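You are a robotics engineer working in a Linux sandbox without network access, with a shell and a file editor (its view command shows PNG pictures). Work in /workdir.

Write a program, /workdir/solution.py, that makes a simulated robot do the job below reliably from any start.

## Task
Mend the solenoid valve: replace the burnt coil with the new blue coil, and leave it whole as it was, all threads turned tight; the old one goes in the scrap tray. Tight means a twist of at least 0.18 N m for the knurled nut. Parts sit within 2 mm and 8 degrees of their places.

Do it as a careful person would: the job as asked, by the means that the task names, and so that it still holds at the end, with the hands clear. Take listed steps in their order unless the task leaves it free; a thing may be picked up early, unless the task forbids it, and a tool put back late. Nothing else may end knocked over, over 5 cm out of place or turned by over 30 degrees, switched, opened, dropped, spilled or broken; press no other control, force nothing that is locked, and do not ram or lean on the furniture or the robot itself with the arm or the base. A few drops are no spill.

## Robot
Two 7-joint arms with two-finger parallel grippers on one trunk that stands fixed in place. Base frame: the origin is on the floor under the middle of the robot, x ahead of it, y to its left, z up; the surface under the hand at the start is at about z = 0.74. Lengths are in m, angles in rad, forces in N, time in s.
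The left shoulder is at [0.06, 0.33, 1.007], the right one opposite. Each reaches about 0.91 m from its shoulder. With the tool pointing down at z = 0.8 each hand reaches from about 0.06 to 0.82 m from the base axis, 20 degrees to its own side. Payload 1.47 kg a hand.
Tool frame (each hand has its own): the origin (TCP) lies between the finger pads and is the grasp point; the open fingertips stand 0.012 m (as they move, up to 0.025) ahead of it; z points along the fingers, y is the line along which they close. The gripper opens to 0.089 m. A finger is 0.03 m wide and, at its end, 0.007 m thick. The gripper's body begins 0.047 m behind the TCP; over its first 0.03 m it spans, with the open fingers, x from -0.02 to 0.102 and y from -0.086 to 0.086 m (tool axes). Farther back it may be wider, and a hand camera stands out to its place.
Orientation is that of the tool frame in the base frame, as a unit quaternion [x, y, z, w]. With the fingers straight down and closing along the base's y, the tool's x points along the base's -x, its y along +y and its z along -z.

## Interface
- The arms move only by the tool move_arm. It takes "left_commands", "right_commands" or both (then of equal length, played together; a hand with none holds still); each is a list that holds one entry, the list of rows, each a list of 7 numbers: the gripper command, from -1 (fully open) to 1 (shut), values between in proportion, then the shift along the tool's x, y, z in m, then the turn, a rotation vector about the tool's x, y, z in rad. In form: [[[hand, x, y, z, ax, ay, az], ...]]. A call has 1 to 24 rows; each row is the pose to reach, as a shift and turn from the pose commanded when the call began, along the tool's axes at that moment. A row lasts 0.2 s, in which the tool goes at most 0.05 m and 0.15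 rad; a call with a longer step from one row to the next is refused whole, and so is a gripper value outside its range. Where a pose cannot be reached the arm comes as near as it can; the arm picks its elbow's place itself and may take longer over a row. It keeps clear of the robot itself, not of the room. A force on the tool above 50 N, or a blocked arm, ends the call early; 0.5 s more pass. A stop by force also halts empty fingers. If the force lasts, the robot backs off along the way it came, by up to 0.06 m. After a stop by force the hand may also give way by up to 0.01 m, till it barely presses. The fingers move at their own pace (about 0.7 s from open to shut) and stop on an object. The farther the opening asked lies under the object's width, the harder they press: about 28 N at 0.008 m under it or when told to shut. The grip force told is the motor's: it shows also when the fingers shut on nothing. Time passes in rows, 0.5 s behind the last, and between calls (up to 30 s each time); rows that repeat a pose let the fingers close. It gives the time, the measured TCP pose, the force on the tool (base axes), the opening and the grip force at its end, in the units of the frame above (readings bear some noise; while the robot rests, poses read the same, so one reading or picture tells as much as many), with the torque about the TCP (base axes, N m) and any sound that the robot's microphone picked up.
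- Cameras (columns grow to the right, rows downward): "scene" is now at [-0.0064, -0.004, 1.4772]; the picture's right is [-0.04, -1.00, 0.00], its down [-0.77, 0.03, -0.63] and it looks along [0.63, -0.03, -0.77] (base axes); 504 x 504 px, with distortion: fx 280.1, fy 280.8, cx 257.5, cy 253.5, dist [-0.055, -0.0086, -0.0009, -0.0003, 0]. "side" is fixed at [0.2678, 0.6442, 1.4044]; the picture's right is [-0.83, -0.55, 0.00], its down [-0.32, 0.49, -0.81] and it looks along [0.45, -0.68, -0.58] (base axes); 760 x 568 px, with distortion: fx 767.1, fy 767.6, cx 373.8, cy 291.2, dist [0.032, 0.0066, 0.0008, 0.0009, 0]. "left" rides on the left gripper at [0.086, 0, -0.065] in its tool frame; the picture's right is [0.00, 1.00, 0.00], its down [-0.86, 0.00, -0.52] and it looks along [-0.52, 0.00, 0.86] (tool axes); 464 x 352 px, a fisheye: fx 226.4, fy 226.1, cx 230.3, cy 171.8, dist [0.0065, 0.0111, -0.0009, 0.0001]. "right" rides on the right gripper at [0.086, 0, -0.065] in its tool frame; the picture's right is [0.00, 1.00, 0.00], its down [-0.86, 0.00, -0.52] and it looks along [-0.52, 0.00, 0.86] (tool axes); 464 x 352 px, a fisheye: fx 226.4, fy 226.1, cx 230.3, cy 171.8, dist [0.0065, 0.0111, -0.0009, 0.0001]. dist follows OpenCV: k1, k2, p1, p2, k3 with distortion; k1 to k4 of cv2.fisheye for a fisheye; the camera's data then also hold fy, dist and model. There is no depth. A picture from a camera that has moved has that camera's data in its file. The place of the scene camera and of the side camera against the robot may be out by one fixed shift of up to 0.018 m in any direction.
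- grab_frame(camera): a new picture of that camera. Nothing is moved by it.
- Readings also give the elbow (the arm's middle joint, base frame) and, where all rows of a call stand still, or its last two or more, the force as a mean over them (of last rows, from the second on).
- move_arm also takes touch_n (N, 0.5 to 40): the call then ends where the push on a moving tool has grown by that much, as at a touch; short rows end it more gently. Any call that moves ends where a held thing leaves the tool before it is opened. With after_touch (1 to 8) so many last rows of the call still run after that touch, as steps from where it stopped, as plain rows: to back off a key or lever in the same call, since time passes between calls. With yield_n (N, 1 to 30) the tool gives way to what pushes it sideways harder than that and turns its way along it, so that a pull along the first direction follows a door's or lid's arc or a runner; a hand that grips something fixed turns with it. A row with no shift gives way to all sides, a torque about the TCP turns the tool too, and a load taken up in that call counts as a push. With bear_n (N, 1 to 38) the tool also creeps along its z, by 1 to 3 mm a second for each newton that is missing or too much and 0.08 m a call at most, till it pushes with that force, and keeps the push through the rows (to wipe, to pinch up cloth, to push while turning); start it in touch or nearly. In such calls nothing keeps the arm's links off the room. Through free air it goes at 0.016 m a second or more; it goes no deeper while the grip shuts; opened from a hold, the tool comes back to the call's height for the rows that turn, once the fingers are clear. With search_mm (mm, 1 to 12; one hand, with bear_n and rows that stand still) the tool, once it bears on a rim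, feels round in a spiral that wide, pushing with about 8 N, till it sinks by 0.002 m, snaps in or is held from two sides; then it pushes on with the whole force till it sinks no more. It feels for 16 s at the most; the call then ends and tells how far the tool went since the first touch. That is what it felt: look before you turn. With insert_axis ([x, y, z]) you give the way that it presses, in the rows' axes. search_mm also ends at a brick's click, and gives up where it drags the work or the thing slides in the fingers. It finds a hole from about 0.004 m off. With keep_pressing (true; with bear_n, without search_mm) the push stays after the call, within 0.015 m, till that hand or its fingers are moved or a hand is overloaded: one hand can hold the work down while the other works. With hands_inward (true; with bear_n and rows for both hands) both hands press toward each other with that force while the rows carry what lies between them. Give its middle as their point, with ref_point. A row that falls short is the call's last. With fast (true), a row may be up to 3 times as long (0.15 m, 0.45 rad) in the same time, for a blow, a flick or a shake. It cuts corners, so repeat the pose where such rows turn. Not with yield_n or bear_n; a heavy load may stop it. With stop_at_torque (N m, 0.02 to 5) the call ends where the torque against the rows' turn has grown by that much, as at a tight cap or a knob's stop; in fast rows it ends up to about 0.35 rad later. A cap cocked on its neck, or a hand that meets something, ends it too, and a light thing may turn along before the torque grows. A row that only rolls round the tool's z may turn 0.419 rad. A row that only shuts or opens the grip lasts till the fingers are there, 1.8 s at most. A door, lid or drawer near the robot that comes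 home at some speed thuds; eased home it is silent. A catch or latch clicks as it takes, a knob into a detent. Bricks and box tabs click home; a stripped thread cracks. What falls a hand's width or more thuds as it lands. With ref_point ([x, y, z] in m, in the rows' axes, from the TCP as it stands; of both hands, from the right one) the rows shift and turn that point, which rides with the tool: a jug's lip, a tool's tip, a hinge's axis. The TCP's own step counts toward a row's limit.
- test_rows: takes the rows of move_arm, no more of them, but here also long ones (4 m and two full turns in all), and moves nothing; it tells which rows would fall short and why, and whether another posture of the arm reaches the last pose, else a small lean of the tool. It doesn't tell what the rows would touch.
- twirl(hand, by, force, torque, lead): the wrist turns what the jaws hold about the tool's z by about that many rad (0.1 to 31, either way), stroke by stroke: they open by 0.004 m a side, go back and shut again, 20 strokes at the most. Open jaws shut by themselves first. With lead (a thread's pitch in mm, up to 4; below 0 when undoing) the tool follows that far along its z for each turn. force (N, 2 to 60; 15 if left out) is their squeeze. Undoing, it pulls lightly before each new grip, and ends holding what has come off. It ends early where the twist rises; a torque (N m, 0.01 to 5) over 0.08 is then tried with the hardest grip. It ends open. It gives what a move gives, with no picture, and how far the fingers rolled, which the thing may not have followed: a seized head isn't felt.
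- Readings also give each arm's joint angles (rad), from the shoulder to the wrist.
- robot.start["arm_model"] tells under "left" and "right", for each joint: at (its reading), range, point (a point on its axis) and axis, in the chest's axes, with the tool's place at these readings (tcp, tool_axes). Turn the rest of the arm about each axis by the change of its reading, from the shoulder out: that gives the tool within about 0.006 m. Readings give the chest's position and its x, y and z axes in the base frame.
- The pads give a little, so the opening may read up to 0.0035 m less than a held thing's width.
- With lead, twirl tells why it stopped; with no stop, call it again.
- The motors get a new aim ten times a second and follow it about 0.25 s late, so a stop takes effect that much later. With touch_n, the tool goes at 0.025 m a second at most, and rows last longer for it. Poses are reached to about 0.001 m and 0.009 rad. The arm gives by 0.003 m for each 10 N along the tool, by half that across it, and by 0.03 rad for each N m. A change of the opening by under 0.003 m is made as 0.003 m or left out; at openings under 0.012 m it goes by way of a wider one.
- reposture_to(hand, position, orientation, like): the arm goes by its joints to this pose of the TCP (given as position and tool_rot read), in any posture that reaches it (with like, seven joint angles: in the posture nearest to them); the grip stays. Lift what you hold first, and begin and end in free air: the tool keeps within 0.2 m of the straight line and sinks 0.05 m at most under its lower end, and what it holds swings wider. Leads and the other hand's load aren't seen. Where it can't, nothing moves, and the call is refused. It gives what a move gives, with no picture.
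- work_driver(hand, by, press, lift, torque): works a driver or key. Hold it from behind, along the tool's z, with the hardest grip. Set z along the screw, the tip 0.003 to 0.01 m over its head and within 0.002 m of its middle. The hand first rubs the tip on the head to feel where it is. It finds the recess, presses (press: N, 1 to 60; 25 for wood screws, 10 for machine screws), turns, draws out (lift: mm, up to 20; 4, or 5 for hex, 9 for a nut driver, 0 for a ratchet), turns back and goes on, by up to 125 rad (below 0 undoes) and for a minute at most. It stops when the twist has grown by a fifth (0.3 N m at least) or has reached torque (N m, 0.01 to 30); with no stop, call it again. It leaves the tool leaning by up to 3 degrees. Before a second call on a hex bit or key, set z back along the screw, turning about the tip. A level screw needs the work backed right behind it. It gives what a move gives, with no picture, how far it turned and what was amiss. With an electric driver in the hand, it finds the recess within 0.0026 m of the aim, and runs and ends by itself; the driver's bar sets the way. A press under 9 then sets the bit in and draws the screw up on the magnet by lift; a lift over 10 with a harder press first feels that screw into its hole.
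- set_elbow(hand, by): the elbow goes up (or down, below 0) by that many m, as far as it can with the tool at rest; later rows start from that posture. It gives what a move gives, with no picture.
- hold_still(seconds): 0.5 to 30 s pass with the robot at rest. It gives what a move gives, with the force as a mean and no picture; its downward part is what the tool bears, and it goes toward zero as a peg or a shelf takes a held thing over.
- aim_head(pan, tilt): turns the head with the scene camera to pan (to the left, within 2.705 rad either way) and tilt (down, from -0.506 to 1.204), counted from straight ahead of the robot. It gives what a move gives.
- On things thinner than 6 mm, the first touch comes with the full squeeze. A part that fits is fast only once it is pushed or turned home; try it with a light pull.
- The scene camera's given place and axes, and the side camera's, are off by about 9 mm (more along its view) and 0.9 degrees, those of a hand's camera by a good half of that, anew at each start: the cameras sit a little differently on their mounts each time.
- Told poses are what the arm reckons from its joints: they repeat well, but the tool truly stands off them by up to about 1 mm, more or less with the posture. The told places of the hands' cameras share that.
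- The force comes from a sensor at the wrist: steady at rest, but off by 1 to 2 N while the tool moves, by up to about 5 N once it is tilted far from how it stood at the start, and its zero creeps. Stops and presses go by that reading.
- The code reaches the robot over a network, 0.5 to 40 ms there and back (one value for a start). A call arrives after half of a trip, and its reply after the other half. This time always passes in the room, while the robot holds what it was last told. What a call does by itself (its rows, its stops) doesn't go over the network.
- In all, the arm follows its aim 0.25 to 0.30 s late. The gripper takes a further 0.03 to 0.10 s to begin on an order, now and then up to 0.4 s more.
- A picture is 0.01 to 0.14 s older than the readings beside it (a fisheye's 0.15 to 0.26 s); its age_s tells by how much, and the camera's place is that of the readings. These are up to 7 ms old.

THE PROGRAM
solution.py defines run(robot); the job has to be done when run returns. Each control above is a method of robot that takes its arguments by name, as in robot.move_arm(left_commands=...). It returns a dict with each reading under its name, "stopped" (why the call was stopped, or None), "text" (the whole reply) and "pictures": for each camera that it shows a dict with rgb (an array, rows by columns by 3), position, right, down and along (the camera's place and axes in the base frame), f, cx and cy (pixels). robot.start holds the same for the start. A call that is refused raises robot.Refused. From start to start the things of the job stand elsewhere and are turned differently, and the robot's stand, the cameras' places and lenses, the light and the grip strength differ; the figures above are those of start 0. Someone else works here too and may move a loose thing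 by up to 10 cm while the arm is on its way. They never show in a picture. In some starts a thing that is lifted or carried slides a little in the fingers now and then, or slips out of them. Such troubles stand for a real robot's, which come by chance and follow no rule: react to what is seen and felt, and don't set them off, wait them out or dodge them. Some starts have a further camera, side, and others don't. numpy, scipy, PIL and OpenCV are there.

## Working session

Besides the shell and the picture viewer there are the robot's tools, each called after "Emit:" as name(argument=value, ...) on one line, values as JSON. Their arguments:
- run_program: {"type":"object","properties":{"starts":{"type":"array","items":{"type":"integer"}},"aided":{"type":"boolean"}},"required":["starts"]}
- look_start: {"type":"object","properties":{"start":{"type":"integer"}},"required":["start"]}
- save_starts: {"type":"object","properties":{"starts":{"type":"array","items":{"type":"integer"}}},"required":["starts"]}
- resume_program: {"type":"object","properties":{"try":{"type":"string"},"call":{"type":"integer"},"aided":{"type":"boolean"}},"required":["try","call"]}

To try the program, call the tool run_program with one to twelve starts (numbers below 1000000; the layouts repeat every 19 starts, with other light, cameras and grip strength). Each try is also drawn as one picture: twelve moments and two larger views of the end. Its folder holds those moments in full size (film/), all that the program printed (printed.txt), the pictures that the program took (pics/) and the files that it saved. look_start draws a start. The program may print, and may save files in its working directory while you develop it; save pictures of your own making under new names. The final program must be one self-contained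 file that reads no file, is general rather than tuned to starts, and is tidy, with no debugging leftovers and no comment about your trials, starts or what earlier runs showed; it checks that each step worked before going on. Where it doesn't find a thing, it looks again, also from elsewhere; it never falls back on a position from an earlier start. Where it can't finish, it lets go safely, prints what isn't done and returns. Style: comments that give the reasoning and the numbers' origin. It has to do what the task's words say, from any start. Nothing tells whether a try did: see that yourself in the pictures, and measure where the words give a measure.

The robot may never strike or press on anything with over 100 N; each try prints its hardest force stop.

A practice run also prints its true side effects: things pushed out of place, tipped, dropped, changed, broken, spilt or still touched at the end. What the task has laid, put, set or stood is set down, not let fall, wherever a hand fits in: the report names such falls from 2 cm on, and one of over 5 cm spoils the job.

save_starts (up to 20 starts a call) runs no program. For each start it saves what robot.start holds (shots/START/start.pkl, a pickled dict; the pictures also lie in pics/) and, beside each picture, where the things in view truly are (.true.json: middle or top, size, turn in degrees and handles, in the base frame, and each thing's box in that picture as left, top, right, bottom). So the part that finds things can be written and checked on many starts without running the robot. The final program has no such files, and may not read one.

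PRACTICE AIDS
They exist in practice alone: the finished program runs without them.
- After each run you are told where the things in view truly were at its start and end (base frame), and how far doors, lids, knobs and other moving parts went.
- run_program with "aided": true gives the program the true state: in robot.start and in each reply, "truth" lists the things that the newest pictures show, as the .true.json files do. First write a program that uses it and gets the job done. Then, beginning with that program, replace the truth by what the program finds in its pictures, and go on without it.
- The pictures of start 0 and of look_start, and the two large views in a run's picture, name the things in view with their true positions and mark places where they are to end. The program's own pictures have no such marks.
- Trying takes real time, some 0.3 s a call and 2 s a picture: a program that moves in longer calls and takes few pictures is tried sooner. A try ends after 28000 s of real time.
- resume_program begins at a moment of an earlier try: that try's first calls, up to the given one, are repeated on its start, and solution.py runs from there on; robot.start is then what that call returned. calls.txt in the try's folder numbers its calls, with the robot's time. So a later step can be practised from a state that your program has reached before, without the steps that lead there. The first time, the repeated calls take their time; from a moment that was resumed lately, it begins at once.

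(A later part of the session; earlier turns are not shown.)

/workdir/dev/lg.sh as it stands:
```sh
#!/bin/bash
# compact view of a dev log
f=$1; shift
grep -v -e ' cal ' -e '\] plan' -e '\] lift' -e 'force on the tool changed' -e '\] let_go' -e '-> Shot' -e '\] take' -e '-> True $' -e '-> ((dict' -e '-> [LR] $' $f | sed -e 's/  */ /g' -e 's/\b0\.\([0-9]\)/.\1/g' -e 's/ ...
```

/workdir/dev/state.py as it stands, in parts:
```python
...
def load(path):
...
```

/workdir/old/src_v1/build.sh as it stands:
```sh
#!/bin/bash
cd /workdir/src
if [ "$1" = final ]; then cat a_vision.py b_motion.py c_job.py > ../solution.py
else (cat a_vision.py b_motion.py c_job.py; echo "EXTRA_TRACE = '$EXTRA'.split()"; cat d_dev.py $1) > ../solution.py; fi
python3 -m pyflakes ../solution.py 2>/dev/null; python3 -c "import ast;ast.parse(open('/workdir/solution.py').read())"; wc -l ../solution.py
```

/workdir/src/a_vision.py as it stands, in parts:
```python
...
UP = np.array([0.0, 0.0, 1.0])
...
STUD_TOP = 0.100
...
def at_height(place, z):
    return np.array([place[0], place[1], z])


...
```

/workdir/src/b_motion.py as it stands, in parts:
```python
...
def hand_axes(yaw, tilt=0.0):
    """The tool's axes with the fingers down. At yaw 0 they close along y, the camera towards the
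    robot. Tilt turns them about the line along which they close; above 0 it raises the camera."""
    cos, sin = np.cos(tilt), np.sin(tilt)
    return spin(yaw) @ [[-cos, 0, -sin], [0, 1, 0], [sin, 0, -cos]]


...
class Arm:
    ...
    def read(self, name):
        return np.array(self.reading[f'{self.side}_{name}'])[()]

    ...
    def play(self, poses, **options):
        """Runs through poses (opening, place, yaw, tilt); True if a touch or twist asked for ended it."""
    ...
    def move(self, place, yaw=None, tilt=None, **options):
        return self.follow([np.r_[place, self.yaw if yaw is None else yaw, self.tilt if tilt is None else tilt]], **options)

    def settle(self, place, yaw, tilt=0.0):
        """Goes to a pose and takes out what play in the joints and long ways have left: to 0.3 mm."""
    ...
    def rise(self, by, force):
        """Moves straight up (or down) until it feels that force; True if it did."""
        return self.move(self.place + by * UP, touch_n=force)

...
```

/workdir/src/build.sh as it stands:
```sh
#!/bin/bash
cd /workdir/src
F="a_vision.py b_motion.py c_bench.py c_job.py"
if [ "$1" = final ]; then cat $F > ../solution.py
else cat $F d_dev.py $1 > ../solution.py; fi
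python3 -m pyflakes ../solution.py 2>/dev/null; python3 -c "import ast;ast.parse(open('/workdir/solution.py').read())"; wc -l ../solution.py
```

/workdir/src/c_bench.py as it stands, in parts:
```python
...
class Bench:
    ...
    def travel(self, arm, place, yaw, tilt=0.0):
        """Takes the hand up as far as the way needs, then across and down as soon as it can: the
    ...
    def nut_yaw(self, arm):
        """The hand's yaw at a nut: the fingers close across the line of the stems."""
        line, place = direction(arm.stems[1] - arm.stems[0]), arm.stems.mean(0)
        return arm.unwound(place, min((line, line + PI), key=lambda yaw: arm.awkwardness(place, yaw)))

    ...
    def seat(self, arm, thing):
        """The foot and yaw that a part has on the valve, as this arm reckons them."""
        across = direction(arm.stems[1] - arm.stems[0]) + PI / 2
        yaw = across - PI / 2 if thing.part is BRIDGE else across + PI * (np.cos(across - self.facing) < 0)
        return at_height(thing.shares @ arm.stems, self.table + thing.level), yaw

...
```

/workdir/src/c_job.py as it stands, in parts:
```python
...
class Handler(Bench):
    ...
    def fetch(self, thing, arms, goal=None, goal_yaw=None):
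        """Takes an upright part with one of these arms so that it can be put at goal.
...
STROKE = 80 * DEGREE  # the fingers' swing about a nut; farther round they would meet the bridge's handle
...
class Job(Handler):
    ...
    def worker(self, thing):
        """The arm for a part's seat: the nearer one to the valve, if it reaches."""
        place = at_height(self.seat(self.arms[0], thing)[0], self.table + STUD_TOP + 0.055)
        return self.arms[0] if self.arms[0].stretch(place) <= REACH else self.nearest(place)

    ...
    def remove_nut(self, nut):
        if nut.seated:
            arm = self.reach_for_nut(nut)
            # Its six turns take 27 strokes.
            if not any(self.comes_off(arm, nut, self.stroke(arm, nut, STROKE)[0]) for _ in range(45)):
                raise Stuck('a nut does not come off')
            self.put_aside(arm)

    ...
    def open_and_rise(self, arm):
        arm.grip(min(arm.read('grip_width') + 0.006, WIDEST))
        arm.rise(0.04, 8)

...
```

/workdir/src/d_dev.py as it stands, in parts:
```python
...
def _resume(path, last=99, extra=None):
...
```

View /workdir/runs/027_start2/film.png

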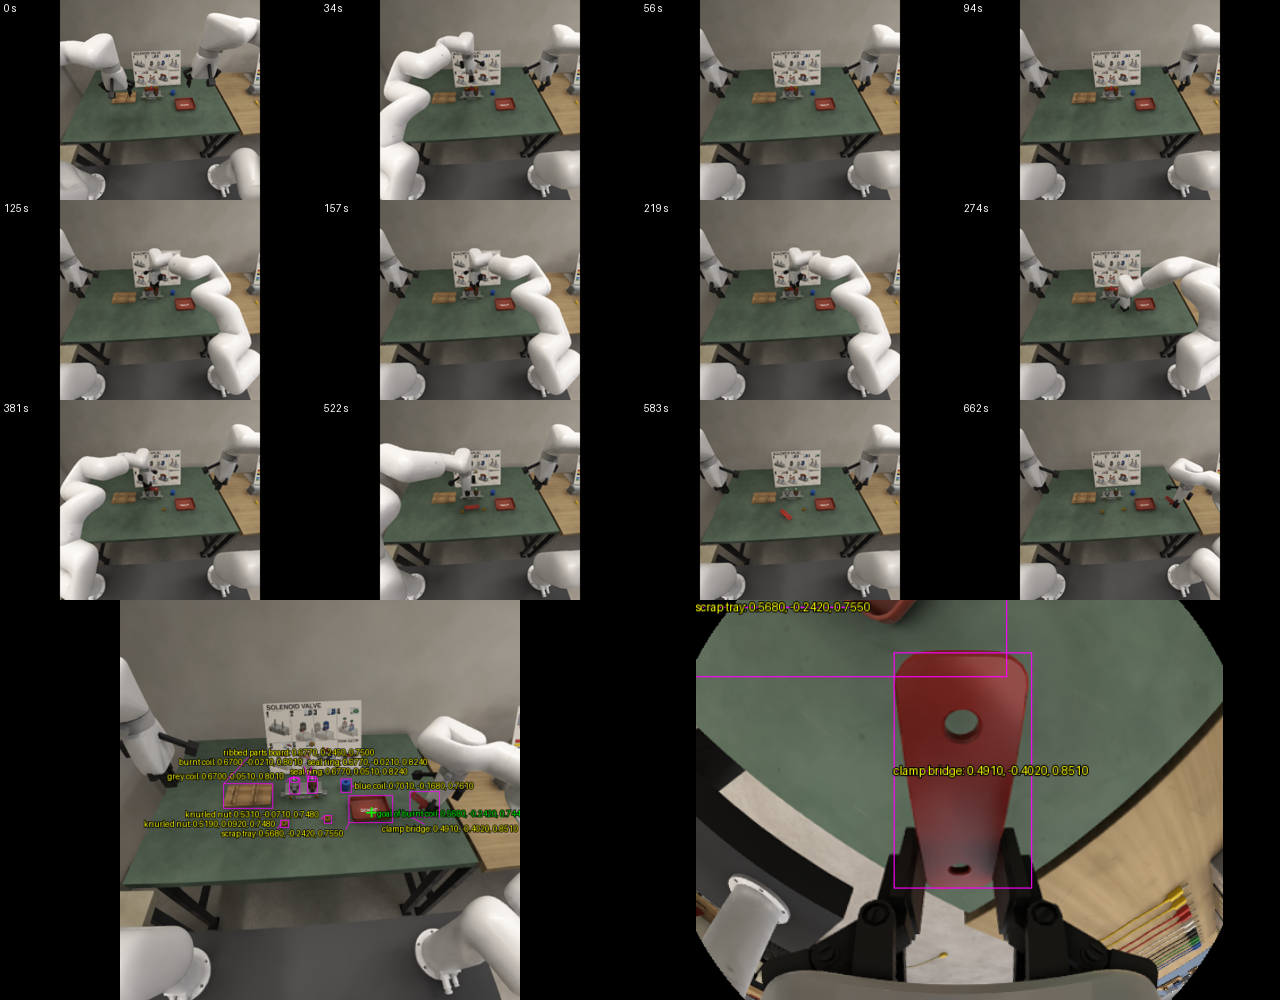

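```bash
cd /workdir && W=220 dev/lg.sh runs/027_start9/dev.txt | grep -v "^m brass pic [0-9]* at .* .83" | sed -n '/STEP 3/,/STEP 5/p;/STEP 8/,/STEP 9/p' | cut -c1-200;  W=220 dev/lg.sh runs/027_start9/dev.txt | sed -n '/STEP 11/,$p' | head -20
```

```text
STEP 3 at call 72
[72 t94] remove_nut nut
[72 t94] reach_for nut (L 1.5675 .0000 [0. 0. .0278] .0280 .0340)
[81 t105] rise -.0226 3 -> False [.6261 .1296 .8591] F [-.7 -.4 -.1] q2 .148
ATTACH nut [ 0. 0. 27.8] yaw 0 w .0283 f 28.2
[199 t268] rise .0150 12 -> False [.6264 .1287 .885 ] F [-.6 -.4 -.6] q2 .051
[200 t269] put_aside L
[200 t269] set_down L [.46 .21 .7401] 2.2656 .0000
[203 t275] rise .0276 8 -> False [.4593 .2098 .7953] F [-.4 .4 -.4] q2 .051
STEP 4 at call 204
[204 t277] remove_nut nut
[204 t277] reach_for nut (L 1.5675 .0000 [0. 0. .0278] .0280 .0340)
[213 t287] rise -.0226 3 -> False [.6263 .2018 .8594] F [-.8 .2 -.1] q2 .08
ATTACH nut [ 0. 0. 27.8] yaw 0 w .0283 f 28.0
[327 t444] rise .0150 12 -> False [.6261 .2018 .8858] F [-.4 -.2 -1.1] q2 -.038
[328 t445] put_aside L
[328 t445] set_down L [.48 .28 .7401] 2.2656 .0000
STOP 329 stopped in row 9 (left hand): the held thing left the tool; the commanded pose is now the measured one [.4803, .2798, .8144]
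!! Mishap the nut slipped out of the fingers
[329 t447] back_off
[330 t449] rise .0400 8 -> False [.4804 .2798 .8553] F [-.2 -.1 -.3] q2 -.068
[331 t451] recover nut
[331 t451] search nut
[343 t468] blobs nut (Shot Shot Shot Shot) [.4805 .2797 .7401] -> ([.4782 .2294 .7566]) 
pose brass pic 355 [.4782 .2294 .7566] -> .68 [.476 .2269 .7603] up [ .087 .0156 -.9961] .9s
m brass* pic 355 at [.4768 .2271 .7444] -> .53 .32 [.1 3.4] 0
m brass* pic 355 at [.4768 .2271 .7444] -> .52 .29 [1.1 1.2] 0
m brass* pic 355 at [.4768 .2271 .7444] -> .54 .33 [ 2.5 -1.4] 0
m brass* pic 355 at [.4768 .2271 .7444] -> .46 .31 [-1.3 -1.4] 0
m brass pic 355 at [.4768 .2271 .7404] -> .89 .69 [1. 1.1] 0
m brass pic 355 at [.4768 .2271 .7404] -> .91 .76 [.9 1.1] 0
m brass pic 355 at [.4768 .2271 .7404] -> .95 .76 [1. .7] 0
m brass pic 355 at [.4768 .2271 .7404] -> .81 .74 [.8 .3] 0 -> FOUND nut [.4777 .2272 .7404] yaw -8 lean 5 ERR [-.3 -.8 .4] dyaw -53 TRUE [.478, .228, .748] tilt 0
[355 t483] remove_nut nut
STEP 5 at call 355
STEP 8 at call 435
[435 t610] install new coil
[435 t610] fetch new coil (L) [.6267 .1294 .7801] 3.1383
[435 t610] locate new coil L
m blue pic 441 at [.5061 .096 .7401] -> .87 .62 [4.4 2.7] -0 -> new coil [.5105 .0986 .7401] yaw -179 lean 0 ERR [ 0. -.6 .1] dyaw -1 TRUE [.504, .099, .761] tilt 0 -> (L 1.0472 .0000 [0. 0. .048] .03
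[441 t620] reach_for new coil (L 1.0472 .0000 [0. 0. .048] .0390 .0510)
m blue pic 445 at [.5105 .0986 .7401] -> .77 .59 [ .4 -.2] -0
[450 t629] rise -.0265 3 -> False [.5115 .0982 .7876] F [ .4 -.4 .1] q2 .22
ATTACH new coil [ .1 .7 48. ] yaw -179 w .0384 f 28.0
HELD new coil [ .1 .7 48. ] TRUE [-.9 .7 48.3] dyaw -1 tilt 0
m blue pic 458 at [.511 .0984 .7403] -> .62 .47 [ .4 -.1] 2
ATTACH new coil [ 0. .3 48. ] yaw -177 w .0384 f 28.0
[458 t638] rise .0150 12 -> False [.5114 .099 .8029] F [ .1 .3 -1.9] q2 .225 -> (L 1.0472 .0000 [0. 0. .048] .0390 .0510) 
[459 t639] fit L [.6267 .1294 .7801] 7.2700
HELD new coil [ 0. .3 48. ] TRUE [-.5 .8 48.2] dyaw 2 tilt 0
m blue pic 462 at [.6266 .1291 .8552] -> .56 .48 [ .3 -.3] -0
m blue pic 462 at [.6266 .1291 .8552] -> .56 .49 [ .3 -.2] -0
m blue pic 462 at [.6266 .1291 .8552] -> .56 .49 [ .3 -.2] -0
[463 t644] rise -.0699 5 -> True [.6268 .1292 .8335] F [-.4 -1.1 -1.6] q2 .209
[468 t652] rise -.0127 5 -> True [.627 .1292 .8352] F [ 0. -2.9 -2.8] q2 .19
[473 t658] rise -.0141 5 -> True [.6266 .1292 .8355] F [-.8 -2.5 -.6] q2 .232
[478 t664] rise -.0146 5 -> True [.6271 .1289 .8352] F [-3.4 -2.3 -.4] q2 .178
[483 t670] rise -.0140 5 -> True [.6266 .1295 .8357] F [-3.1 -2.7 -1.8] q2 .264
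[488 t676] rise -.0143 5 -> True [.6271 .129 .8353] F [-3.3 -2.2 -.8] q2 .171
[493 t683] rise -.0137 5 -> True [.6268 .1293 .835 ] F [-3.4 -1.9 .3] q2 .291
STOP 495 stopped in row 2 (left hand): it sank and bears again, or is held from two sides; the commanded pose is now th [.6259, .1295, .8355]
SEARCH 495 clock: 691.0 | left_position: [.6259, .1295, .8355] | left_tool_rot: [-.327, .945, -.003, .013] | left_ft_force: [.3, -1.6, -2.1] | left_mean force: [-2.16, -.87, 5.76] | left_ft_torque: [.
[496 t692] rise -.0144 5 -> True [.6264 .1291 .8351] F [ 2.6 -.5 -2.4] q2 .293
STOP 498 stopped in row 2 (left hand): it sank and bears again, or is held from two sides; the commanded pose is now th [.6265, .1282, .8344]
SEARCH 498 clock: 704.2 | left_position: [.6265, .1282, .8344] | left_tool_rot: [-.325, .945, .018, .014] | left_ft_force: [1.7, -.6, -1.1] | left_mean force: [.95, .1, 6.14] | left_ft_torque: [-.03, 
[499 t705] rise -.0133 5 -> True [.6264 .1286 .8349] F [-.4 .6 -.5] q2 .291
STOP 501 stopped in row 2 (left hand): it sank and bears again, or is held from two sides; the commanded pose is now th [.6262, .1281, .8339]
SEARCH 501 clock: 718.2 | left_position: [.6262, .1281, .8339] | left_tool_rot: [-.323, .946, .017, .022] | left_ft_force: [.6, .5, -.3] | left_mean force: [-.82, .58, 6.4] | left_ft_torque: [-.05, .0
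[502 t719] rise -.0129 5 -> True [.626 .1283 .8344] F [-1.2 .4 -1.6] q2 .293
[503 t720] rise .0627 12 -> False [.6263 .1284 .8969] F [ .2 .6 -2.1] q2 .319
!! Mishap the new coil does not go onto the stem
[504 t723] back_off
[504 t723] put_aside L
[504 t723] set_down L [.41 .06 .7401] .9139 .0000
[507 t729] rise .0323 8 -> False [.4124 .0594 .8198] F [ 0. .6 -.3] q2 .433
[508 t731] recover new coil
[508 t731] search new coil
[520 t747] blobs new coil (Shot Shot Shot Shot) [.4129 .0592 .7401] -> ([.4113 .0589 .7676]) 
pose blue pic 532 [.4113 .0589 .7676] -> .92 [.4119 .0592 .7387] up [.0522 .0002 .9986] .9s -> FOUND new coil [.4119 .0592 .7387] yaw 174 lean 3 ERR [-1.6 -.2 -1.3] dyaw 0 TRUE [.407, .06, .761] tilt 
[535 t768] install new coil
[535 t768] fetch new coil (L) [.6267 .1294 .7801] 3.1383
[535 t768] locate new coil L
m blue pic 538 at [.4062 .0588 .7401] -> .84 .61 [ 6.7 -.3] 0 -> new coil [.413 .0585 .7401] yaw 174 lean 0 ERR [-.5 -.8 .1] dyaw 0 TRUE [.407, .06, .761] tilt 0 -> (L .7854 .0000 [0. 0. .048] .0390 .
[538 t772] reach_for new coil (L .7854 .0000 [0. 0. .048] .0390 .0510)
m blue pic 542 at [.413 .0585 .7401] -> .78 .52 [-.1 -.1] -0
[547 t783] rise -.0265 3 -> False [.4128 .0584 .788 ] F [ 0. .2 -.6] q2 .351
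ATTACH new coil [-.2 -.2 47.8] yaw 174 w .0379 f 28.4
HELD new coil [-.2 -.2 47.8] TRUE [-1.1 0. 48. ] dyaw -0 tilt 0
m blue pic 552 at [.413 .0585 .7402] -> .67 .51 [-0. -0.] 1
ATTACH new coil [-.1 -.2 47.8] yaw 175 w .0379 f 27.9
[552 t788] rise .0150 12 -> False [.4123 .0588 .8029] F [-.4 .4 -1.6] q2 .363 -> (L .7859 .0000 [0. 0. .048] .0390 .0510) 
[553 t789] fit L [.6267 .1294 .7801] .8643
HELD new coil [-.1 -.2 47.8] TRUE [-.7 .9 48.6] dyaw 1 tilt 0
m blue pic 556 at [.626 .1308 .8558] -> .57 .46 [-.5 .2] -0
m blue pic 556 at [.626 .1308 .8557] -> .56 .46 [-.4 .3] -0
m blue pic 556 at [.626 .1308 .8557] -> .56 .46 [-.4 .3] -0
[557 t794] rise -.0701 5 -> True [.627 .1287 .8279] F [-.4 .2 .1] q2 .236
[559 t800] rise .0326 8 -> False [.6263 .1288 .8611] F [-.1 .2 -.4] q2 .246
[561 t802] check_seat L new coil
m blue pic 563 at [.6267 .1294 .7801] -> .47 .33 [ .2 -.4] -0 -> True SEAT new coil [.6267 .1294 .7801] yaw 180 lean 0 ERR [-.8 -.5 .1] dyaw 1 TRUE [.621, .13, .801] tilt 0
STEP 9 at call 563
STEP 11 at call 631
[631 t882] install_nut nut
[631 t882] start_nut nut
[631 t882] fetch nut (L) [.6267 .1294 .8491]
[631 t882] locate nut L
m brass pic 634 at [.5913 .2175 .7401] -> .19 .08 None
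m brass pic 634 at [.6262 .3713 .7401] -> .07 .01 None
m brass pic 634 at [.6275 .4562 .7401] -> .04 .02 None
!! Mishap the nut is not where it was left
[634 t887] back_off
[635 t888] rise .0400 8 -> False [.4584 .2693 .9412] F [-.1 .3 -.7] q2 .368
[636 t890] recover nut
[636 t890] search nut
[648 t906] blobs nut (Shot Shot Shot Shot) [.459 .2099 .7401] -> ([.4578 .2082 .756 ]) 
pose brass pic 660 [.4578 .2082 .756 ] -> .65 [.4583 .2072 .7604] up [ .0054 .1548 -.9879] .9s
m brass* pic 660 at [.4584 .2088 .7445] -> .50 .29 [-2.3 1.6] 0
m brass* pic 660 at [.4584 .2088 .7445] -> .49 .25 [-.6 -.6] 0
m brass* pic 660 at [.4584 .2088 .7445] -> .54 .35 [ .2 -3.1] 0
m brass* pic 660 at [.4584 .2088 .7445] -> .49 .29 [-3.6 -2.7] 0
m brass pic 660 at [.4584 .2088 .7405] -> .86 .66 [-1.6 -.7] 0
```

```bash
cd /workdir && W=220 dev/lg.sh runs/027_start10/dev.txt | grep -B9 -A6 -m1 "no longer" | cut -c1-200; echo ......; W=220 dev/lg.sh runs/027_start10/dev.txt | grep -v "^m brass.* .83"| sed -n '/STEP 11/,$p' | head -90 | cut -c1-200; grep TIGHT runs/027*/dev.txt
```

```text
[641 t872] fit L [.5765 .1507 .8388] 2.2723
HELD nut [-.9 .6 27.2] TRUE [-.8 -0. 26.3] dyaw 11 tilt 0
m brass pic 644 at [.5765 .1497 .8541] -> .79 .52 [.2 .5] 0
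m brass pic 644 at [.5765 .1497 .8544] -> .79 .50 [.4 .3] 0
m brass pic 644 at [.5765 .1497 .8544] -> .79 .50 [.4 .3] 0
[648 t880] rise -.0107 5 -> True [.5775 .1506 .867 ] F [-.6 .1 .8] q2 .185
[651 t885] rise .0282 8 -> False [.5765 .1491 .8943] F [-.7 0. .6] q2 .407
[652 t887] reach_for nut (L 1.5741 .0000 [0. 0. .0278] .0280 .0340)
m brass pic 656 at [.5765 .1507 .8388] -> .01 .00 None
!! Mishap the nut is no longer where it was seen
[656 t891] back_off
[657 t892] rise .0400 8 -> False [.577 .1506 .9395] F [-.6 -.2 .5] q2 .318
[658 t894] recover nut
[658 t894] search nut
[670 t909] blobs nut (Shot Shot Shot Shot) [.5765 .1507 .7398] -> ([.7547 .2106 .7534]) 
pose brass pic 682 [.7547 .2106 .7534] -> .93 [.7602 .2077 .7598] up [-.273 .3132 -.9096] .9s
......
STEP 11 at call 497
[497 t653] install_nut nut
[497 t653] start_nut nut
[497 t653] fetch nut (L) [.5768 .0787 .8488]
[497 t653] locate nut L
m brass pic 500 at [.42 .18 .7398] -> .95 .81 [ .2 -.1] 0 -> nut [.4202 .1799 .7398] yaw 0 lean 0 ERR [ .2 -.1 -.2] dyaw 86 TRUE [.42, .18, .748] tilt 0 -> (L 1.0472 .0000 [0. 0. .0278] .0280 .0340) 
[500 t657] reach_for nut (L 1.0472 .0000 [0. 0. .0278] .0280 .0340)
m brass pic 504 at [.4202 .1799 .7398] -> .79 .68 [-.3 -.5] 0
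[506 t663] rise -.0226 3 -> False [.4195 .1791 .7676] F [-.5 -.2 0. ] q2 .073
ATTACH nut [ .2 .2 28.2] yaw 0 w .0284 f 27.9
HELD nut [ .2 .2 28.2] TRUE [-.3 .2 28. ] dyaw 86 tilt 0
m brass pic 514 at [.4198 .1796 .7398] -> .85 .53 [.5 .4] 0
ATTACH nut [-.4 -0. 28.2] yaw 0 w .0284 f 27.8
[514 t671] rise .0150 12 -> False [.4197 .1797 .7831] F [-.5 -.1 -.6] q2 .075 -> (L 1.0472 .0000 [0. 0. .0278] .0280 .0340) 
[515 t672] fit L [.5768 .0787 .8388] 2.2723
HELD nut [-.4 -0. 28.2] TRUE [ .7 .3 27.8] dyaw 87 tilt 0
m brass pic 518 at [.5765 .079 .8546] -> .82 .60 [-.5 .7] 0
m brass pic 518 at [.5765 .079 .8554] -> .82 .54 [0. 0.] 0
m brass pic 518 at [.5765 .079 .8555] -> .82 .54 [0. 0.] 0
[522 t681] rise -.0111 5 -> True [.577 .079 .867] F [-.8 -.1 .6] q2 .056
STOP 524 stopped in row 4 (left hand): the torque grew by the amount asked; the commanded pose is now the measured one [.577, .0789, .867]
[525 t684] rise .0272 8 -> False [.5768 .0791 .8942] F [-.7 -.3 0. ] q2 .075
[526 t686] reach_for nut (L 1.5741 .0000 [0. 0. .0278] .0280 .0340)
[535 t695] rise -.0227 3 -> False [.5771 .0786 .8666] F [-.5 -.2 .1] q2 .169
STOP 621 stopped in row 10 (left hand): the torque grew by the amount asked; the commanded pose is now the measured one [.5766, .0789, .8589]
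[622 t851] rise .0400 8 -> False [.5764 .0791 .8993] F [-.7 -.1 .5] q2 .241
STEP 12 at call 623
[623 t853] install_nut nut
[623 t853] start_nut nut
[623 t853] fetch nut (L) [.5765 .1507 .8488]
[623 t853] locate nut L
m brass pic 626 at [.43 .25 .7398] -> .93 .82 [ .6 -.1] 0 -> nut [.4306 .2499 .7398] yaw 0 lean 0 ERR [ .6 -.1 -.2] dyaw 11 TRUE [.43, .25, .748] tilt 0 -> (L 1.3090 .0000 [0. 0. .0278] .0280 .0340) 
[626 t856] reach_for nut (L 1.3090 .0000 [0. 0. .0278] .0280 .0340)
m brass pic 630 at [.4306 .2499 .7398] -> .78 .68 [-.7 -.1] 0
[632 t862] rise -.0226 3 -> False [.4301 .2498 .7683] F [-.6 -.3 .5] q2 .15
ATTACH nut [-.2 .7 27.2] yaw 0 w .0284 f 27.9
HELD nut [-.2 .7 27.2] TRUE [-.7 -.2 27. ] dyaw 11 tilt 0
m brass pic 640 at [.43 .2497 .7398] -> .85 .46 [.3 .7] 0
ATTACH nut [-.9 .6 27.2] yaw 0 w .0284 f 27.8
[640 t871] rise .0150 12 -> False [.43 .2498 .7823] F [-.8 0. 0. ] q2 .157 -> (L 1.3098 .0000 [0. 0. .0278] .0280 .0340) 
[641 t872] fit L [.5765 .1507 .8388] 2.2723
HELD nut [-.9 .6 27.2] TRUE [-.8 -0. 26.3] dyaw 11 tilt 0
m brass pic 644 at [.5765 .1497 .8541] -> .79 .52 [.2 .5] 0
m brass pic 644 at [.5765 .1497 .8544] -> .79 .50 [.4 .3] 0
m brass pic 644 at [.5765 .1497 .8544] -> .79 .50 [.4 .3] 0
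[648 t880] rise -.0107 5 -> True [.5775 .1506 .867 ] F [-.6 .1 .8] q2 .185
[651 t885] rise .0282 8 -> False [.5765 .1491 .8943] F [-.7 0. .6] q2 .407
[652 t887] reach_for nut (L 1.5741 .0000 [0. 0. .0278] .0280 .0340)
!! Mishap the nut is no longer where it was seen
[656 t891] back_off
[657 t892] rise .0400 8 -> False [.577 .1506 .9395] F [-.6 -.2 .5] q2 .318
[658 t894] recover nut
[658 t894] search nut
[670 t909] blobs nut (Shot Shot Shot Shot) [.5765 .1507 .7398] -> ([.7547 .2106 .7534]) 
pose brass pic 682 [.7547 .2106 .7534] -> .93 [.7602 .2077 .7598] up [-.273 .3132 -.9096] .9s
m brass* pic 682 at [.7574 .2108 .7447] -> .51 .35 [-1.2 2.6] 0
m brass* pic 682 at [.7574 .2108 .7447] -> .57 .35 [1.5 1. ] 0
m brass* pic 682 at [.7574 .2108 .7447] -> .56 .33 [ 1.1 -2.4] 0
m brass* pic 682 at [.7574 .2108 .7447] -> .52 .33 [-2.5 -2. ] 0
m brass pic 682 at [.7574 .2108 .7407] -> .88 .81 [-.1 .4] 0
m brass pic 682 at [.7574 .2108 .7407] -> .96 .75 [ .2 -.1] 0
m brass pic 682 at [.7574 .2108 .7407] -> .93 .76 [ 0. -.5] 0
m brass pic 682 at [.7574 .2108 .7407] -> .82 .59 [-.8 -.7] 0 -> FOUND nut [.7547 .214 .7416] yaw 18 lean 25 ERR [-3.3 3. 1.6] dyaw -88 TRUE [.758, .211, .748] tilt 0
[682 t926] shift nut
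[682 t926] reach_for nut (L 2.6180 .6981 [-.0139 -.0013 .0242] .0280 .0440)
[688 t937] rise -.0305 3 -> True [.7489 .2155 .7681] F [ 1.7 -1.2 1.8] q2 .51
ATTACH nut [-14.2 -1.6 24. ] yaw 18 w .0277 f 27.5
[694 t945] rise .0150 12 -> False [.7499 .2156 .7833] F [ 1.6 -.8 1.3] q2 .497
[695 t946] put_aside L [.45 0. 0. ] 1.0472
[695 t946] set_down L [ .44 -0. .7398] 2.4268 1.0472
[698 t954] rise .0337 8 -> False [.4279 .0105 .8002] F [ 2.7 -1.7 2.8] q2 .857
[699 t956] search nut
[711 t974] blobs nut (Shot Shot Shot Shot) [.4397 .0023 .7398] -> ([ .4405 -.003 .7549]) 
pose brass pic 726 [ .4405 -.003 .7549] -> .92 [ .4453 -.003 .7593] up [-.4541 .0283 -.8905] .8s
m brass* pic 726 at [ .4408 -.0028 .7444] -> .49 .26 [-1.5 .1] 0
m brass* pic 726 at [ .4408 -.0028 .7444] -> .55 .33 [0. 2.6] 0
m brass* pic 726 at [ .4408 -.0028 .7444] -> .54 .33 [2.5 .1] 0
m brass* pic 726 at [ .4408 -.0028 .7444] -> .54 .33 [ .4 -2.6] 0
m brass pic 726 at [ .4408 -.0028 .7404] -> .95 .75 [-.2 .1] 0
m brass pic 726 at [ .4408 -.0028 .7404] -> .91 .75 [.1 .1] 0
m brass pic 726 at [ .4408 -.0028 .7404] -> .93 .75 [ .1 -.1] 0 -> FOUND nut [ .4362 -.0025 .7415] yaw 24 lean 27 ERR [-4.8 .5 1.5] dyaw -70 TRUE [.441, -.003, .748] tilt 0
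[726 t999] shift nut
[726 t999] reach_for nut (R -.0623 .1745 [ .0029 -0. .0253] .0280 .0440)
[733 t1014] rise -.0319 3 -> False [ .4437 -.0028 .7659] F [-.1 -.4 .3] q2 .415
ATTACH nut [ 2.9 -0. 25.6] yaw 24 w .0281 f 27.9
[736 t1018] rise .0150 12 -> False [ .4426 -.003 .7807] F [-.1 -.4 -.8] q2 .428
[737 t1020] put_aside R [.45 0. 0. ] -.1745
[737 t1020] set_down R [ .44 -0. .7398] 3.8564 -.1745
STOP 738 stopped in row 5 (right hand): the held thing left the tool; the commanded pose is now the measured one [.4427, -.0017, .8307]
!! Mishap the nut slipped out of the fingers
runs/027_start3/dev.txt:TIGHT turned 3
runs/027_start3/dev.txt:TIGHT turned 5
```

```bash
cd /workdir && cat dev/kin.py; python3 - <<'E'
import pickle
s=pickle.load(open('/workdir/shots/0/start.pkl','rb'))
import numpy as np
for k,v in s['arm_model']['right'].items(): print(k, np.round(v,3).tolist())
E
W=220 dev/lg.sh runs/027_start10/dev.txt | grep -v "^m brass"| sed -n '/STOP 738/,$p' | head -40 | cut -c1-220
```

```text
import pickle, numpy as np, sys
sys.path.insert(0, '/workdir/dev')
from s_motion import *
from scipy.optimize import least_squares
d = pickle.load(open('/workdir/shots/2/start.pkl', 'rb'))
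def fk(m, q):
    p, R = np.array(m['tcp']), np.array(m['tool_axes']).T
    for i in range(6, -1, -1):
        T = Rotation.from_rotvec(np.array(m['axis'][i]) * (q[i] - m['at'][i])).as_matrix()
        p = m['point'][i] + T @ (p - m['point'][i]); R = T @ R
    return p + [0, 0, 1.007], R
if __name__ == '__main__':
  np.set_printoptions(precision=3, suppress=True)
  for side, sg in (('left', 1), ('right', -1)):
    m = d['arm_model'][side]
    for p in ([0.36, 0.35, 1.06], [0.45, 0.35, 1.06], [0.5, 0.35, 1.04], [0.5, 0.35, 1.0], [0.46, 0.05, 1.04], [0.55, 0.35, 1.04]):
        p = np.array(p) * [1, sg, 1]
        yaw = np.arctan2(p[1] - 0.33 * sg, p[0] - 0.06) + sg * PI / 2
        def res(q):
            P, R = fk(m, q)
            return np.r_[P - p, Rotation.from_matrix(R.T @ hand_axes(yaw)).as_rotvec(), q[2]]
        s = least_squares(res, [0, 0.0, 0, 1.5, 0, 1.5, -1.57]); print(side, p, s.x, s.cost)
at [1.474, -0.342, -0.89, 2.044, -0.272, 1.327, -2.46]
range [[-3.054, 3.054], [-2.025, 2.059], [-3.054, 3.054], [-0.052, 3.159], [-3.054, 3.054], [-1.658, 3.107], [-3.054, 3.054]]
point [[0.06, -0.33, 0.0], [0.06, -0.33, 0.0], [0.05, -0.428, 0.276], [0.094, -0.401, 0.287], [0.379, -0.196, 0.277], [0.379, -0.196, 0.277], [0.438, -0.148, 0.18]]
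axis [[0.0, 0.0, 1.0], [-0.995, 0.096, 0.0], [-0.032, -0.334, 0.942], [-0.556, 0.789, 0.261], [0.754, 0.611, -0.242], [-0.63, 0.777, 0.0], [-0.0, 0.0, -1.0]]
STOP 738 stopped in row 5 (right hand): the held thing left the tool; the commanded pose is now the measured one [.4427, -.0017, .8307]
!! Mishap the nut slipped out of the fingers
[738 t1021] back_off
[739 t1022] rise .0400 8 -> False [ .4426 -.0017 .8711] F [-.2 -.8 0. ] q2 .436
[740 t1025] recover nut
[740 t1025] search nut
[755 t1046] blobs nut (Shot Shot Shot Shot) [.4371 .0007 .7398] -> ([.4448 .0173 .7531]) 
pose brass pic 767 [.4448 .0173 .7531] -> .92 [.4498 .0183 .7556] up [-.4503 -.0705 -.8901] .8s
[767 t1061] shift nut
[767 t1061] reach_for nut (L .1552 -.5236 [-.0084 0. .0183] .0280 .0440)
[773 t1070] rise -.0302 3 -> True [.4336 .0152 .7678] F [-.1 -.3 1.3] q2 .349
ATTACH nut [-7.5 0. 20.1] yaw -12 w .0277 f 27.7
[779 t1078] rise .0150 12
STOP 780 stopped in row 1 (left hand): the held thing left the tool; the commanded pose is now the measured one [.4334, .0162, .7833]
!! Mishap the nut slipped out of the fingers
[780 t1079] back_off
[781 t1080] rise .0400 8 -> False [.4331 .0161 .8232] F [-.1 -.5 .6] q2 .408
[782 t1082] recover nut
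[782 t1082] search nut
[794 t1099] blobs nut (Shot Shot Shot Shot) [.4498 .0188 .7398] -> ([.4458 .0208 .7525]) 
pose brass pic 806 [.4458 .0208 .7525] -> .91 [.4457 .0162 .7551] up [ .0494 .4887 -.871 ] .9s
[806 t1114] shift nut
[806 t1114] reach_for nut (R 4.6116 -.3491 [-.0026 -0. .0173] .0280 .0440)
[815 t1129] rise -.0262 3 -> False [.4455 .0245 .77 ] F [-.2 -.4 .4] q2 .38
ATTACH nut [-2.8 -.1 17.1] yaw 7 w .0284 f 27.4
[819 t1134] rise .0150 12 -> False [.4466 .0246 .7857] F [ .2 -.3 -.6] q2 .387
[820 t1135] put_aside R [.45 0. 0. ] 1.0472
[820 t1135] set_down R [ .44 -0. .7398] 3.8564 1.0472
[823 t1142] rise .0475 8 -> False [ .4231 -.014 .8132] F [-.1 -.4 0. ] q2 .813
[824 t1145] search nut
TEXT 831 right hand out of reach, approached as far as the arm can: row 12 (row 12: joint 6, 7 at its end (1 is at the shoulder); short by .002 m and .087 rad)
TEXT 834 right hand out of reach, approached as far as the arm can: row 2 (row 2: joint 6, 7 at its end (1 is at the shoulder); short by .001 m and .105 rad)
[836 t1162] blobs nut (Shot Shot Shot Shot) [ .4341 -.0051 .7398] -> ([ .4423 -.0052 .7574]) 
TEXT 837 right hand out of reach, approached as far as the arm can: row 2 (row 2: joint 6, 7 at its end (1 is at the shoulder); short by .005 m and .105 rad)
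TEXT 840 right hand out of reach, approached as far as the arm can: row 4 (row 4: joint 6, 7 at its end (1 is at the shoulder); short by .016 m and .035 rad)
pose brass pic 848 [ .4423 -.0052 .7574] -> .88 [ .4343 -.0102 .7553] up [ .8314 .5303 -.1661] .8s -> FOUND nut [ .4343 -.0102 .7553] yaw 123 lean 100 ERR [-6.7 -4.2 9.3] dyaw -5 TRUE [.441, -.006, .754] tilt 90
[848 t1174] shift nut
[848 t1174] reach_for nut (R 3.7094 -.3491 [-.0098 0. .0216] .0280 .0440)
TEXT 849 right hand out of reach, approached as far as the arm can: row 16 (row 16: joint 6 at its end (1 is at the shoulder); short by .001 m and .087 rad)
TEXT 852 right hand out of reach, approached as far as the arm can: row 1 (row 1: joint 5, 6 at its end (1 is at the shoulder); short by .004 m and .035 rad)Traceback (most recent call last):
  File "<stdin>", line 4, in <module>
    return _wrapfunc(a, 'round', decimals=decimals, out=out)
    return _wrapit(obj, method, *args, **kwds)
    result = getattr(arr, method)(*args, **kwds)
numpy._core._exceptions._UFuncOutputCastingError: Cannot cast ufunc 'multiply' output from dtype('float64') to dtype('bool') with casting rule 'same_kind'
```

```bash
cd /workdir && ls runs/027_start10/pics | sed -n 50,75p | tr '\n' ' '; grep -n "" runs/027_start10/calls.txt | sed -n 644,657p | tr '\n' ';'
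```

```text
092_left.png 1001_right.json 1001_right.png 1004_right.json 1004_right.png 1007_right.json 1007_right.png 1018_right.json 1018_right.png 1021_right.json 1021_right.png 1024_right.json 1024_right.png 1027_right.json 1027_right.png 1030_right.json 1030_right.png 1033_right.json 1033_right.png 1036_right.json 1036_right.png 1040_right.json 1040_right.png 1051_right.json 1051_right.png 1054_right.json 644:644 875.8 s grab_frame;645:645 876.9 s move_arm;646:646 878.0 s move_arm;647:647 879.2 s move_arm;648:648 880.3 s move_arm;649:649 881.4 s move_arm;650:650 884.3 s move_arm;651:651 885.3 s move_arm;652:652 886.9 s move_arm;653:653 888.9 s move_arm;654:654 889.8 s move_arm;655:655 890.8 s move_arm;656:656 890.8 s grab_frame;657:657 891.7 s move_arm;
```

```bash
cd /workdir && cat > /tmp/x1.py <<'E'
def _extra(job):
    def test():
        nut = job.nuts[1]
        arm = job.worker(nut)
        top, mid = at_height(job.seat(arm, nut)[0], job.table + STUD_TOP - 0.001), job.nut_yaw(arm)
        job.fetch(nut, [arm], top + 0.01 * UP)
        def pose(foot, yaw): return (arm.opening, foot - hand_axes(yaw) @ arm.offset, yaw, 0.0)
        y0, y1 = mid + STROKE / 2, mid - STROKE / 2
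        job.travel(arm, pose(top + 0.015 * UP, y0)[1], y0)
        for press in (0.0006, 0.002):
          for d in ((0, 0), (1, 0), (-1, 0), (0, 1), (0, -1), (2, 0), (-2, 0), (0, 2), (0, -2), (3, 0), (0, -3)):
            spot = top + 0.001 * np.r_[d, 0]
            arm.settle(pose(spot + 0.006 * UP, y0)[1], y0)
            f0 = arm.read('ft_force')
            arm.rise(-0.011, 5)
            foot = nut.foot - press * UP; z = nut.foot[2] - job.table
            fs = []
            for yaw in np.linspace(arm.yaw, y1, 5)[1:]:
                arm.play([pose(foot, y) for y in np.linspace(arm.yaw, yaw, 4)[1:]])
                fs.append(np.round(np.r_[arm.read('ft_force') - f0, 10 * arm.read('ft_torque')[2]], 0).astype(int).tolist())
            arm.move(arm.place + (0.003 + press) * UP, rest=2)
            f = arm.read('ft_force') - f0
            caught = np.linalg.norm(f) > 2.5
            print(press, d, 'z %.4f' % z, fs, 'pull', np.round(f, 1), 'CAUGHT' * int(caught))
            if caught:
                arm.move(arm.place - 0.002 * UP)
                arm.play([pose(nut.foot, y) for y in np.linspace(arm.yaw, y0 + 0.1, 13)[1:]])
                arm.move(arm.place + 0.003 * UP, rest=2)
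                if np.linalg.norm(arm.read('ft_force') - f0) > 2.5:
                    print('still on'); arm.move(arm.place - 0.003 * UP); held, off = nut, arm.offset; arm.held = None
                    nut.foot = top.copy(); nut.seated = True
                    job.open_and_rise(arm); job.remove_nut(nut); job.fetch(nut, [arm], top + 0.01 * UP); job.travel(arm, pose(top + 0.015 * UP, y0)[1], y0)
    return [('test', test)]
_resume('/workdir/runs/024_start1/state_649.pkl', -1, _extra)
E
src/build.sh /tmp/x1.py
```

```text
1613 ../solution.py
```

Emit:
resume_program(try="024_start1", call=649, aided=true)

```text
start 1: the program ran to its end; ended at 1571 s after 446 calls; force stops 1, the hardest at 50 N; side effects: none; picture: runs/028_start1/film.png
truly, at the start (base frame, m): grey coil middle [0.62, 0.201, 0.801], turned -90.0 degrees; blue coil middle [0.687, 0.003, 0.761], turned -109.0 degrees; clamp bridge middle [0.627, 0.165, 0.838], turned -90.0 degrees; knurled nut middle [0.627, 0.201, 0.84], turned -90.0 degrees; knurled nut middle [0.627, 0.129, 0.84], turned -90.0 degrees; burnt coil middle [0.62, 0.129, 0.801], turned -90.0 degrees; scrap tray inside top [0.561, -0.16, 0.744], turned -83.0 degrees; scrap tray middle [0.561, -0.16, 0.755], turned -83.0 degrees
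truly, at the end (base frame, m): grey coil middle [0.62, 0.201, 0.801], turned -90.0 degrees; blue coil middle [0.508, 0.087, 0.757], turned -33.0 degrees; seal ring middle [0.627, 0.201, 0.824], turned -90.0 degrees; seal ring middle [0.509, 0.341, 0.742], turned -74.0 degrees; clamp bridge middle [0.418, 0.098, 0.751], turned -88.0 degrees; knurled nut middle [0.448, -0.007, 0.748], turned 132.0 degrees; knurled nut middle [0.459, 0.21, 0.748], turned -11.0 degrees; burnt coil middle [0.551, -0.169, 0.765], turned -120.0 degrees; scrap tray inside top [0.561, -0.16, 0.744], turned -83.0 degrees; ribbed parts board middle [0.627, 0.395, 0.75], turned -90.0 degrees; scrap tray middle [0.561, -0.16, 0.755], turned -83.0 degrees
0.0006 (0, 0) z 0.0995 [[0, -1, 1, 0], [-1, 0, 0, 1], [0, -2, 0, 0], [1, -4, 0, 0]] pull [ 3.9 -4.2 -4.8] CAUGHT
0.0006 (1, 0) z 0.0994 [[0, 0, 1, 0], [-3, -1, 1, 1], [-2, -1, 1, 1], [-3, -2, 1, 1]] pull [-0.9 -2.9 -5.2] CAUGHT
0.0006 (-1, 0) z 0.1005 [[5, 0, 0, 1], [6, 0, -1, 1], [3, 0, 0, 1], [3, 0, 0, 1]] pull [ 5.9 -1.  -4.9] CAUGHT
0.0006 (0, 1) z 0.1006 [[0, 0, 1, 0], [1, -2, 0, 0], [2, -2, 0, 0], [2, -2, 0, 1]] pull [ 4.2 -2.8 -5.2] CAUGHT
0.0006 (0, -1) z 0.1018 [[3, 2, -1, 1], [2, 2, 1, 0], [3, 2, -1, 1], [3, 3, -1, 0]] pull [ 6.2  1.4 -7. ] CAUGHT
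still on
0.0006 (2, 0) z 0.1010 [[-1, 0, 1, 0], [-1, 0, 0, 0], [-1, 0, 0, 0], [-1, 1, 1, 0]] pull [-1.   0.3  0.1] 
0.0006 (-2, 0) z 0.0997 [[2, 2, 1, 0], [3, 2, 0, 1], [7, 2, -2, 0], [8, 2, -2, 1]] pull [ 9.6  0.8 -7. ] CAUGHT
0.0006 (0, 2) z 0.1026 [[-3, 0, 1, 0], [0, 0, 0, 0], [1, 0, 0, 0], [3, 0, -1, 1]] pull [ 6.1 -1.6 -7. ] CAUGHT
Trying again: the left arm was stopped.
Stopped, because the nut could not be stood upright. Not done: test.
```

```bash
cd /workdir && W=200 dev/lg.sh runs/028_start1/dev.txt | grep -v "^m brass" | head -70; grep -c . runs/028_start1/calls.txt; grep -n -i "stop" runs/028_start1/calls.txt | head
```

```text
STEP 12 at call 1
[4 t928] fetch nut (L) [.6273 .2006 .8496]
[4 t928] locate nut L
[7 t930] reach_for nut (L 1.5708 .0000 [0. 0. .0278] .0280 .0340)
[16 t941] rise -.0226 3 -> False [.4621 .2806 .7683] F [-.8 -.1 -.6] q2 .059
ATTACH nut [-.1 -.1 28.3] yaw -0 w .0277 f 28.5
HELD nut [-.1 -.1 28.3] TRUE [-.1 -.2 29. ] dyaw 14 tilt 1
ATTACH nut [ .1 -.2 28.3] yaw -0 w .0277 f 27.8
[24 t949] rise .0150 12 -> False [.4617 .2811 .7838] F [-1.1 -.1 -1.8] q2 .063 -> (L 1.5679 .0000 [0. 0. .0278] .0280 .0340) 
[28 t955] rise -.0110 5 -> True [.6276 .2006 .8684] F [-1.3 -.4 -.2] q2 .065
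[41 t972] rise -.0110 5 -> True [.6276 .2 .8683] F [-1.6 .4 -.8] q2 .084
[54 t989] rise -.0110 5 -> True [.6272 .2007 .8694] F [ 1.3 -.2 -1.2] q2 .098
[67 t1005] rise -.0110 5 -> True [.6276 .2009 .8695] F [-.7 -.1 -1.3] q2 .113
[80 t1022] rise -.0110 5 -> True [.6271 .2009 .8707] F [-1.2 2.3 -2.7] q2 .12
[91 t1036] rise .0400 8 -> False [.6265 .199 .9126] F [-.6 -.1 -1. ] q2 .122
[92 t1038] remove_nut nut
[92 t1038] reach_for nut (L 1.5729 .0000 [0. 0. .0278] .0280 .0340)
[99 t1046] rise -.0228 3 -> False [.6278 .2005 .8678] F [-1.4 0. -1.2] q2 .236
ATTACH nut [ 0. 0. 27.8] yaw 0 w .0281 f 28.0
[109 t1058] rise .0150 12 -> False [.6274 .2006 .886 ] F [-1.8 .3 -1.9] q2 .127
[110 t1059] put_aside L
[110 t1059] set_down L [.46 .21 .7406] 2.2710 .0000
[112 t1064] rise .0300 8 -> False [.4603 .2107 .8134] F [-1.4 .4 -2. ] q2 .164 -> False 
[113 t1066] set_down L [.46 .3 .7406] 2.2680 .0000
[116 t1071] rise .0275 8 -> False [.4587 .3 .7944] F [-1.8 .4 -1.2] q2 .068
[117 t1073] fetch nut (L) [.6273 .2006 .8496]
[117 t1073] locate nut L
[120 t1076] reach_for nut (L 1.5708 .0000 [0. 0. .0278] .0280 .0340)
[129 t1085] rise -.0226 3 -> False [.4588 .2999 .7687] F [-1.7 .2 -1. ] q2 .042
ATTACH nut [ 0. -.3 28.1] yaw -0 w .0281 f 27.9
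HELD nut [ 0. -.3 28.1] TRUE [-.3 .8 28.7] dyaw -112 tilt 0
ATTACH nut [-.2 .3 28.1] yaw -0 w .0281 f 27.9
[137 t1093] rise .0150 12 -> False [.4588 .3004 .7836] F [-.9 .8 -2.1] q2 .044 -> (L 1.5708 .0000 [0. 0. .0278] .0280 .0340) 
[143 t1102] rise -.0110 5 -> True [.6303 .2008 .8697] F [-1.1 .9 -1.1] q2 .07
[153 t1115] rise -.0110 5 -> True [.6263 .2021 .8684] F [-.3 1.9 -4.6] q2 .087
[166 t1132] rise -.0110 5 -> True [.6271 .2016 .8713] F [-1.3 .6 -1.7] q2 .103
STOP 174 stopped in row 12 (left hand): the force on the tool passed its limit at 50 N (the readings are from after the [.6268, .2012, .8739]
[174 t1142] back_off
[174 t1142] put_aside L
[174 t1142] set_down L [.46 .3 .7406] 2.2903 .0000
[177 t1148] rise .0273 8 -> False [.4598 .2992 .8017] F [-1. .1 -1.1] q2 .073
[178 t1150] recover nut
[178 t1150] search nut
[190 t1167] blobs nut (Shot Shot Shot Shot) [.4587 .2998 .7406] -> ([.4609 .2983 .7545] [.4601 .2105 .755 ]) 
pose brass pic 202 [.4609 .2983 .7545] -> .79 [.4641 .3021 .7599] up [-.4446 -.2498 -.8602] .8s
[202 t1182] shift nut
[202 t1182] reach_for nut (L 3.6535 -.1745 [-.0035 0. .0251] .0280 .0440)
[209 t1195] rise -.0324 3 -> False [.4623 .3007 .7666] F [-1.3 -.2 -1.5] q2 .284
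ATTACH nut [-3.3 .1 25.7] yaw 11 w .0285 f 28.1
[215 t1202] rise .0150 12 -> False [.4615 .3015 .7823] F [-1.1 -.2 -2.2] q2 .288
[216 t1204] put_aside L [.45 0. 0. ] .1745
[216 t1204] set_down L [ .45 -0. .7406] 2.4390 .1745
[219 t1211] rise .0338 8 -> False [.447 .0016 .8032] F [-1.1 1.5 -1.2] q2 .559
[220 t1213] search nut
[232 t1230] blobs nut (Shot Shot Shot Shot) [.4481 .001 .7406] -> ([ .4528 -.0025 .7553] [.4589 .2049 .7551]) 
pose brass pic 247 [ .4528 -.0025 .7553] -> .92 [.4515 .0029 .743 ] up [ .0815 -.4363 .8961] .9s
[247 t1256] shift nut
[247 t1256] reach_for nut (R -1.3862 .1745 [ .0028 -0. .0254] .0280 .0440)
[254 t1269] rise -.0316 3 -> False [ .4528 -.0045 .7679] F [ .4 -.7 .5] q2 .293
ATTACH nut [ 2.3 -.2 25.4] yaw 20 w .0285 f 27.5
[260 t1276] rise .0150 12 -> False [ .4523 -.0039 .7827] F [ .2 -.6 -.1] q2 .309
[261 t1278] put_aside R [.45 0. 0. ] -.1745
[261 t1278] set_down R [ .45 -0. .7406] 3.8436 -.1745
[264 t1284] rise .0335 8 -> False [.4528 .0013 .8035] F [ .1 -.4 .4] q2 .054
[265 t1286] search nut
[277 t1304] blobs nut (Shot Shot Shot Shot) [.4505 .0001 .7406] -> ([ .4479 -.0041 .755 ] [.4577 .206 .7556]) 
pose brass pic 289 [ .4479 -.0041 .755 ] -> .92 [.4445 0. .7424] up [ .0504 -.4003 .915 ] .8s
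[289 t1319] shift nut
[289 t1319] reach_for nut (R 5.2360 .1745 [.0021 .0016 .0254] .0280 .0440)
1095
```

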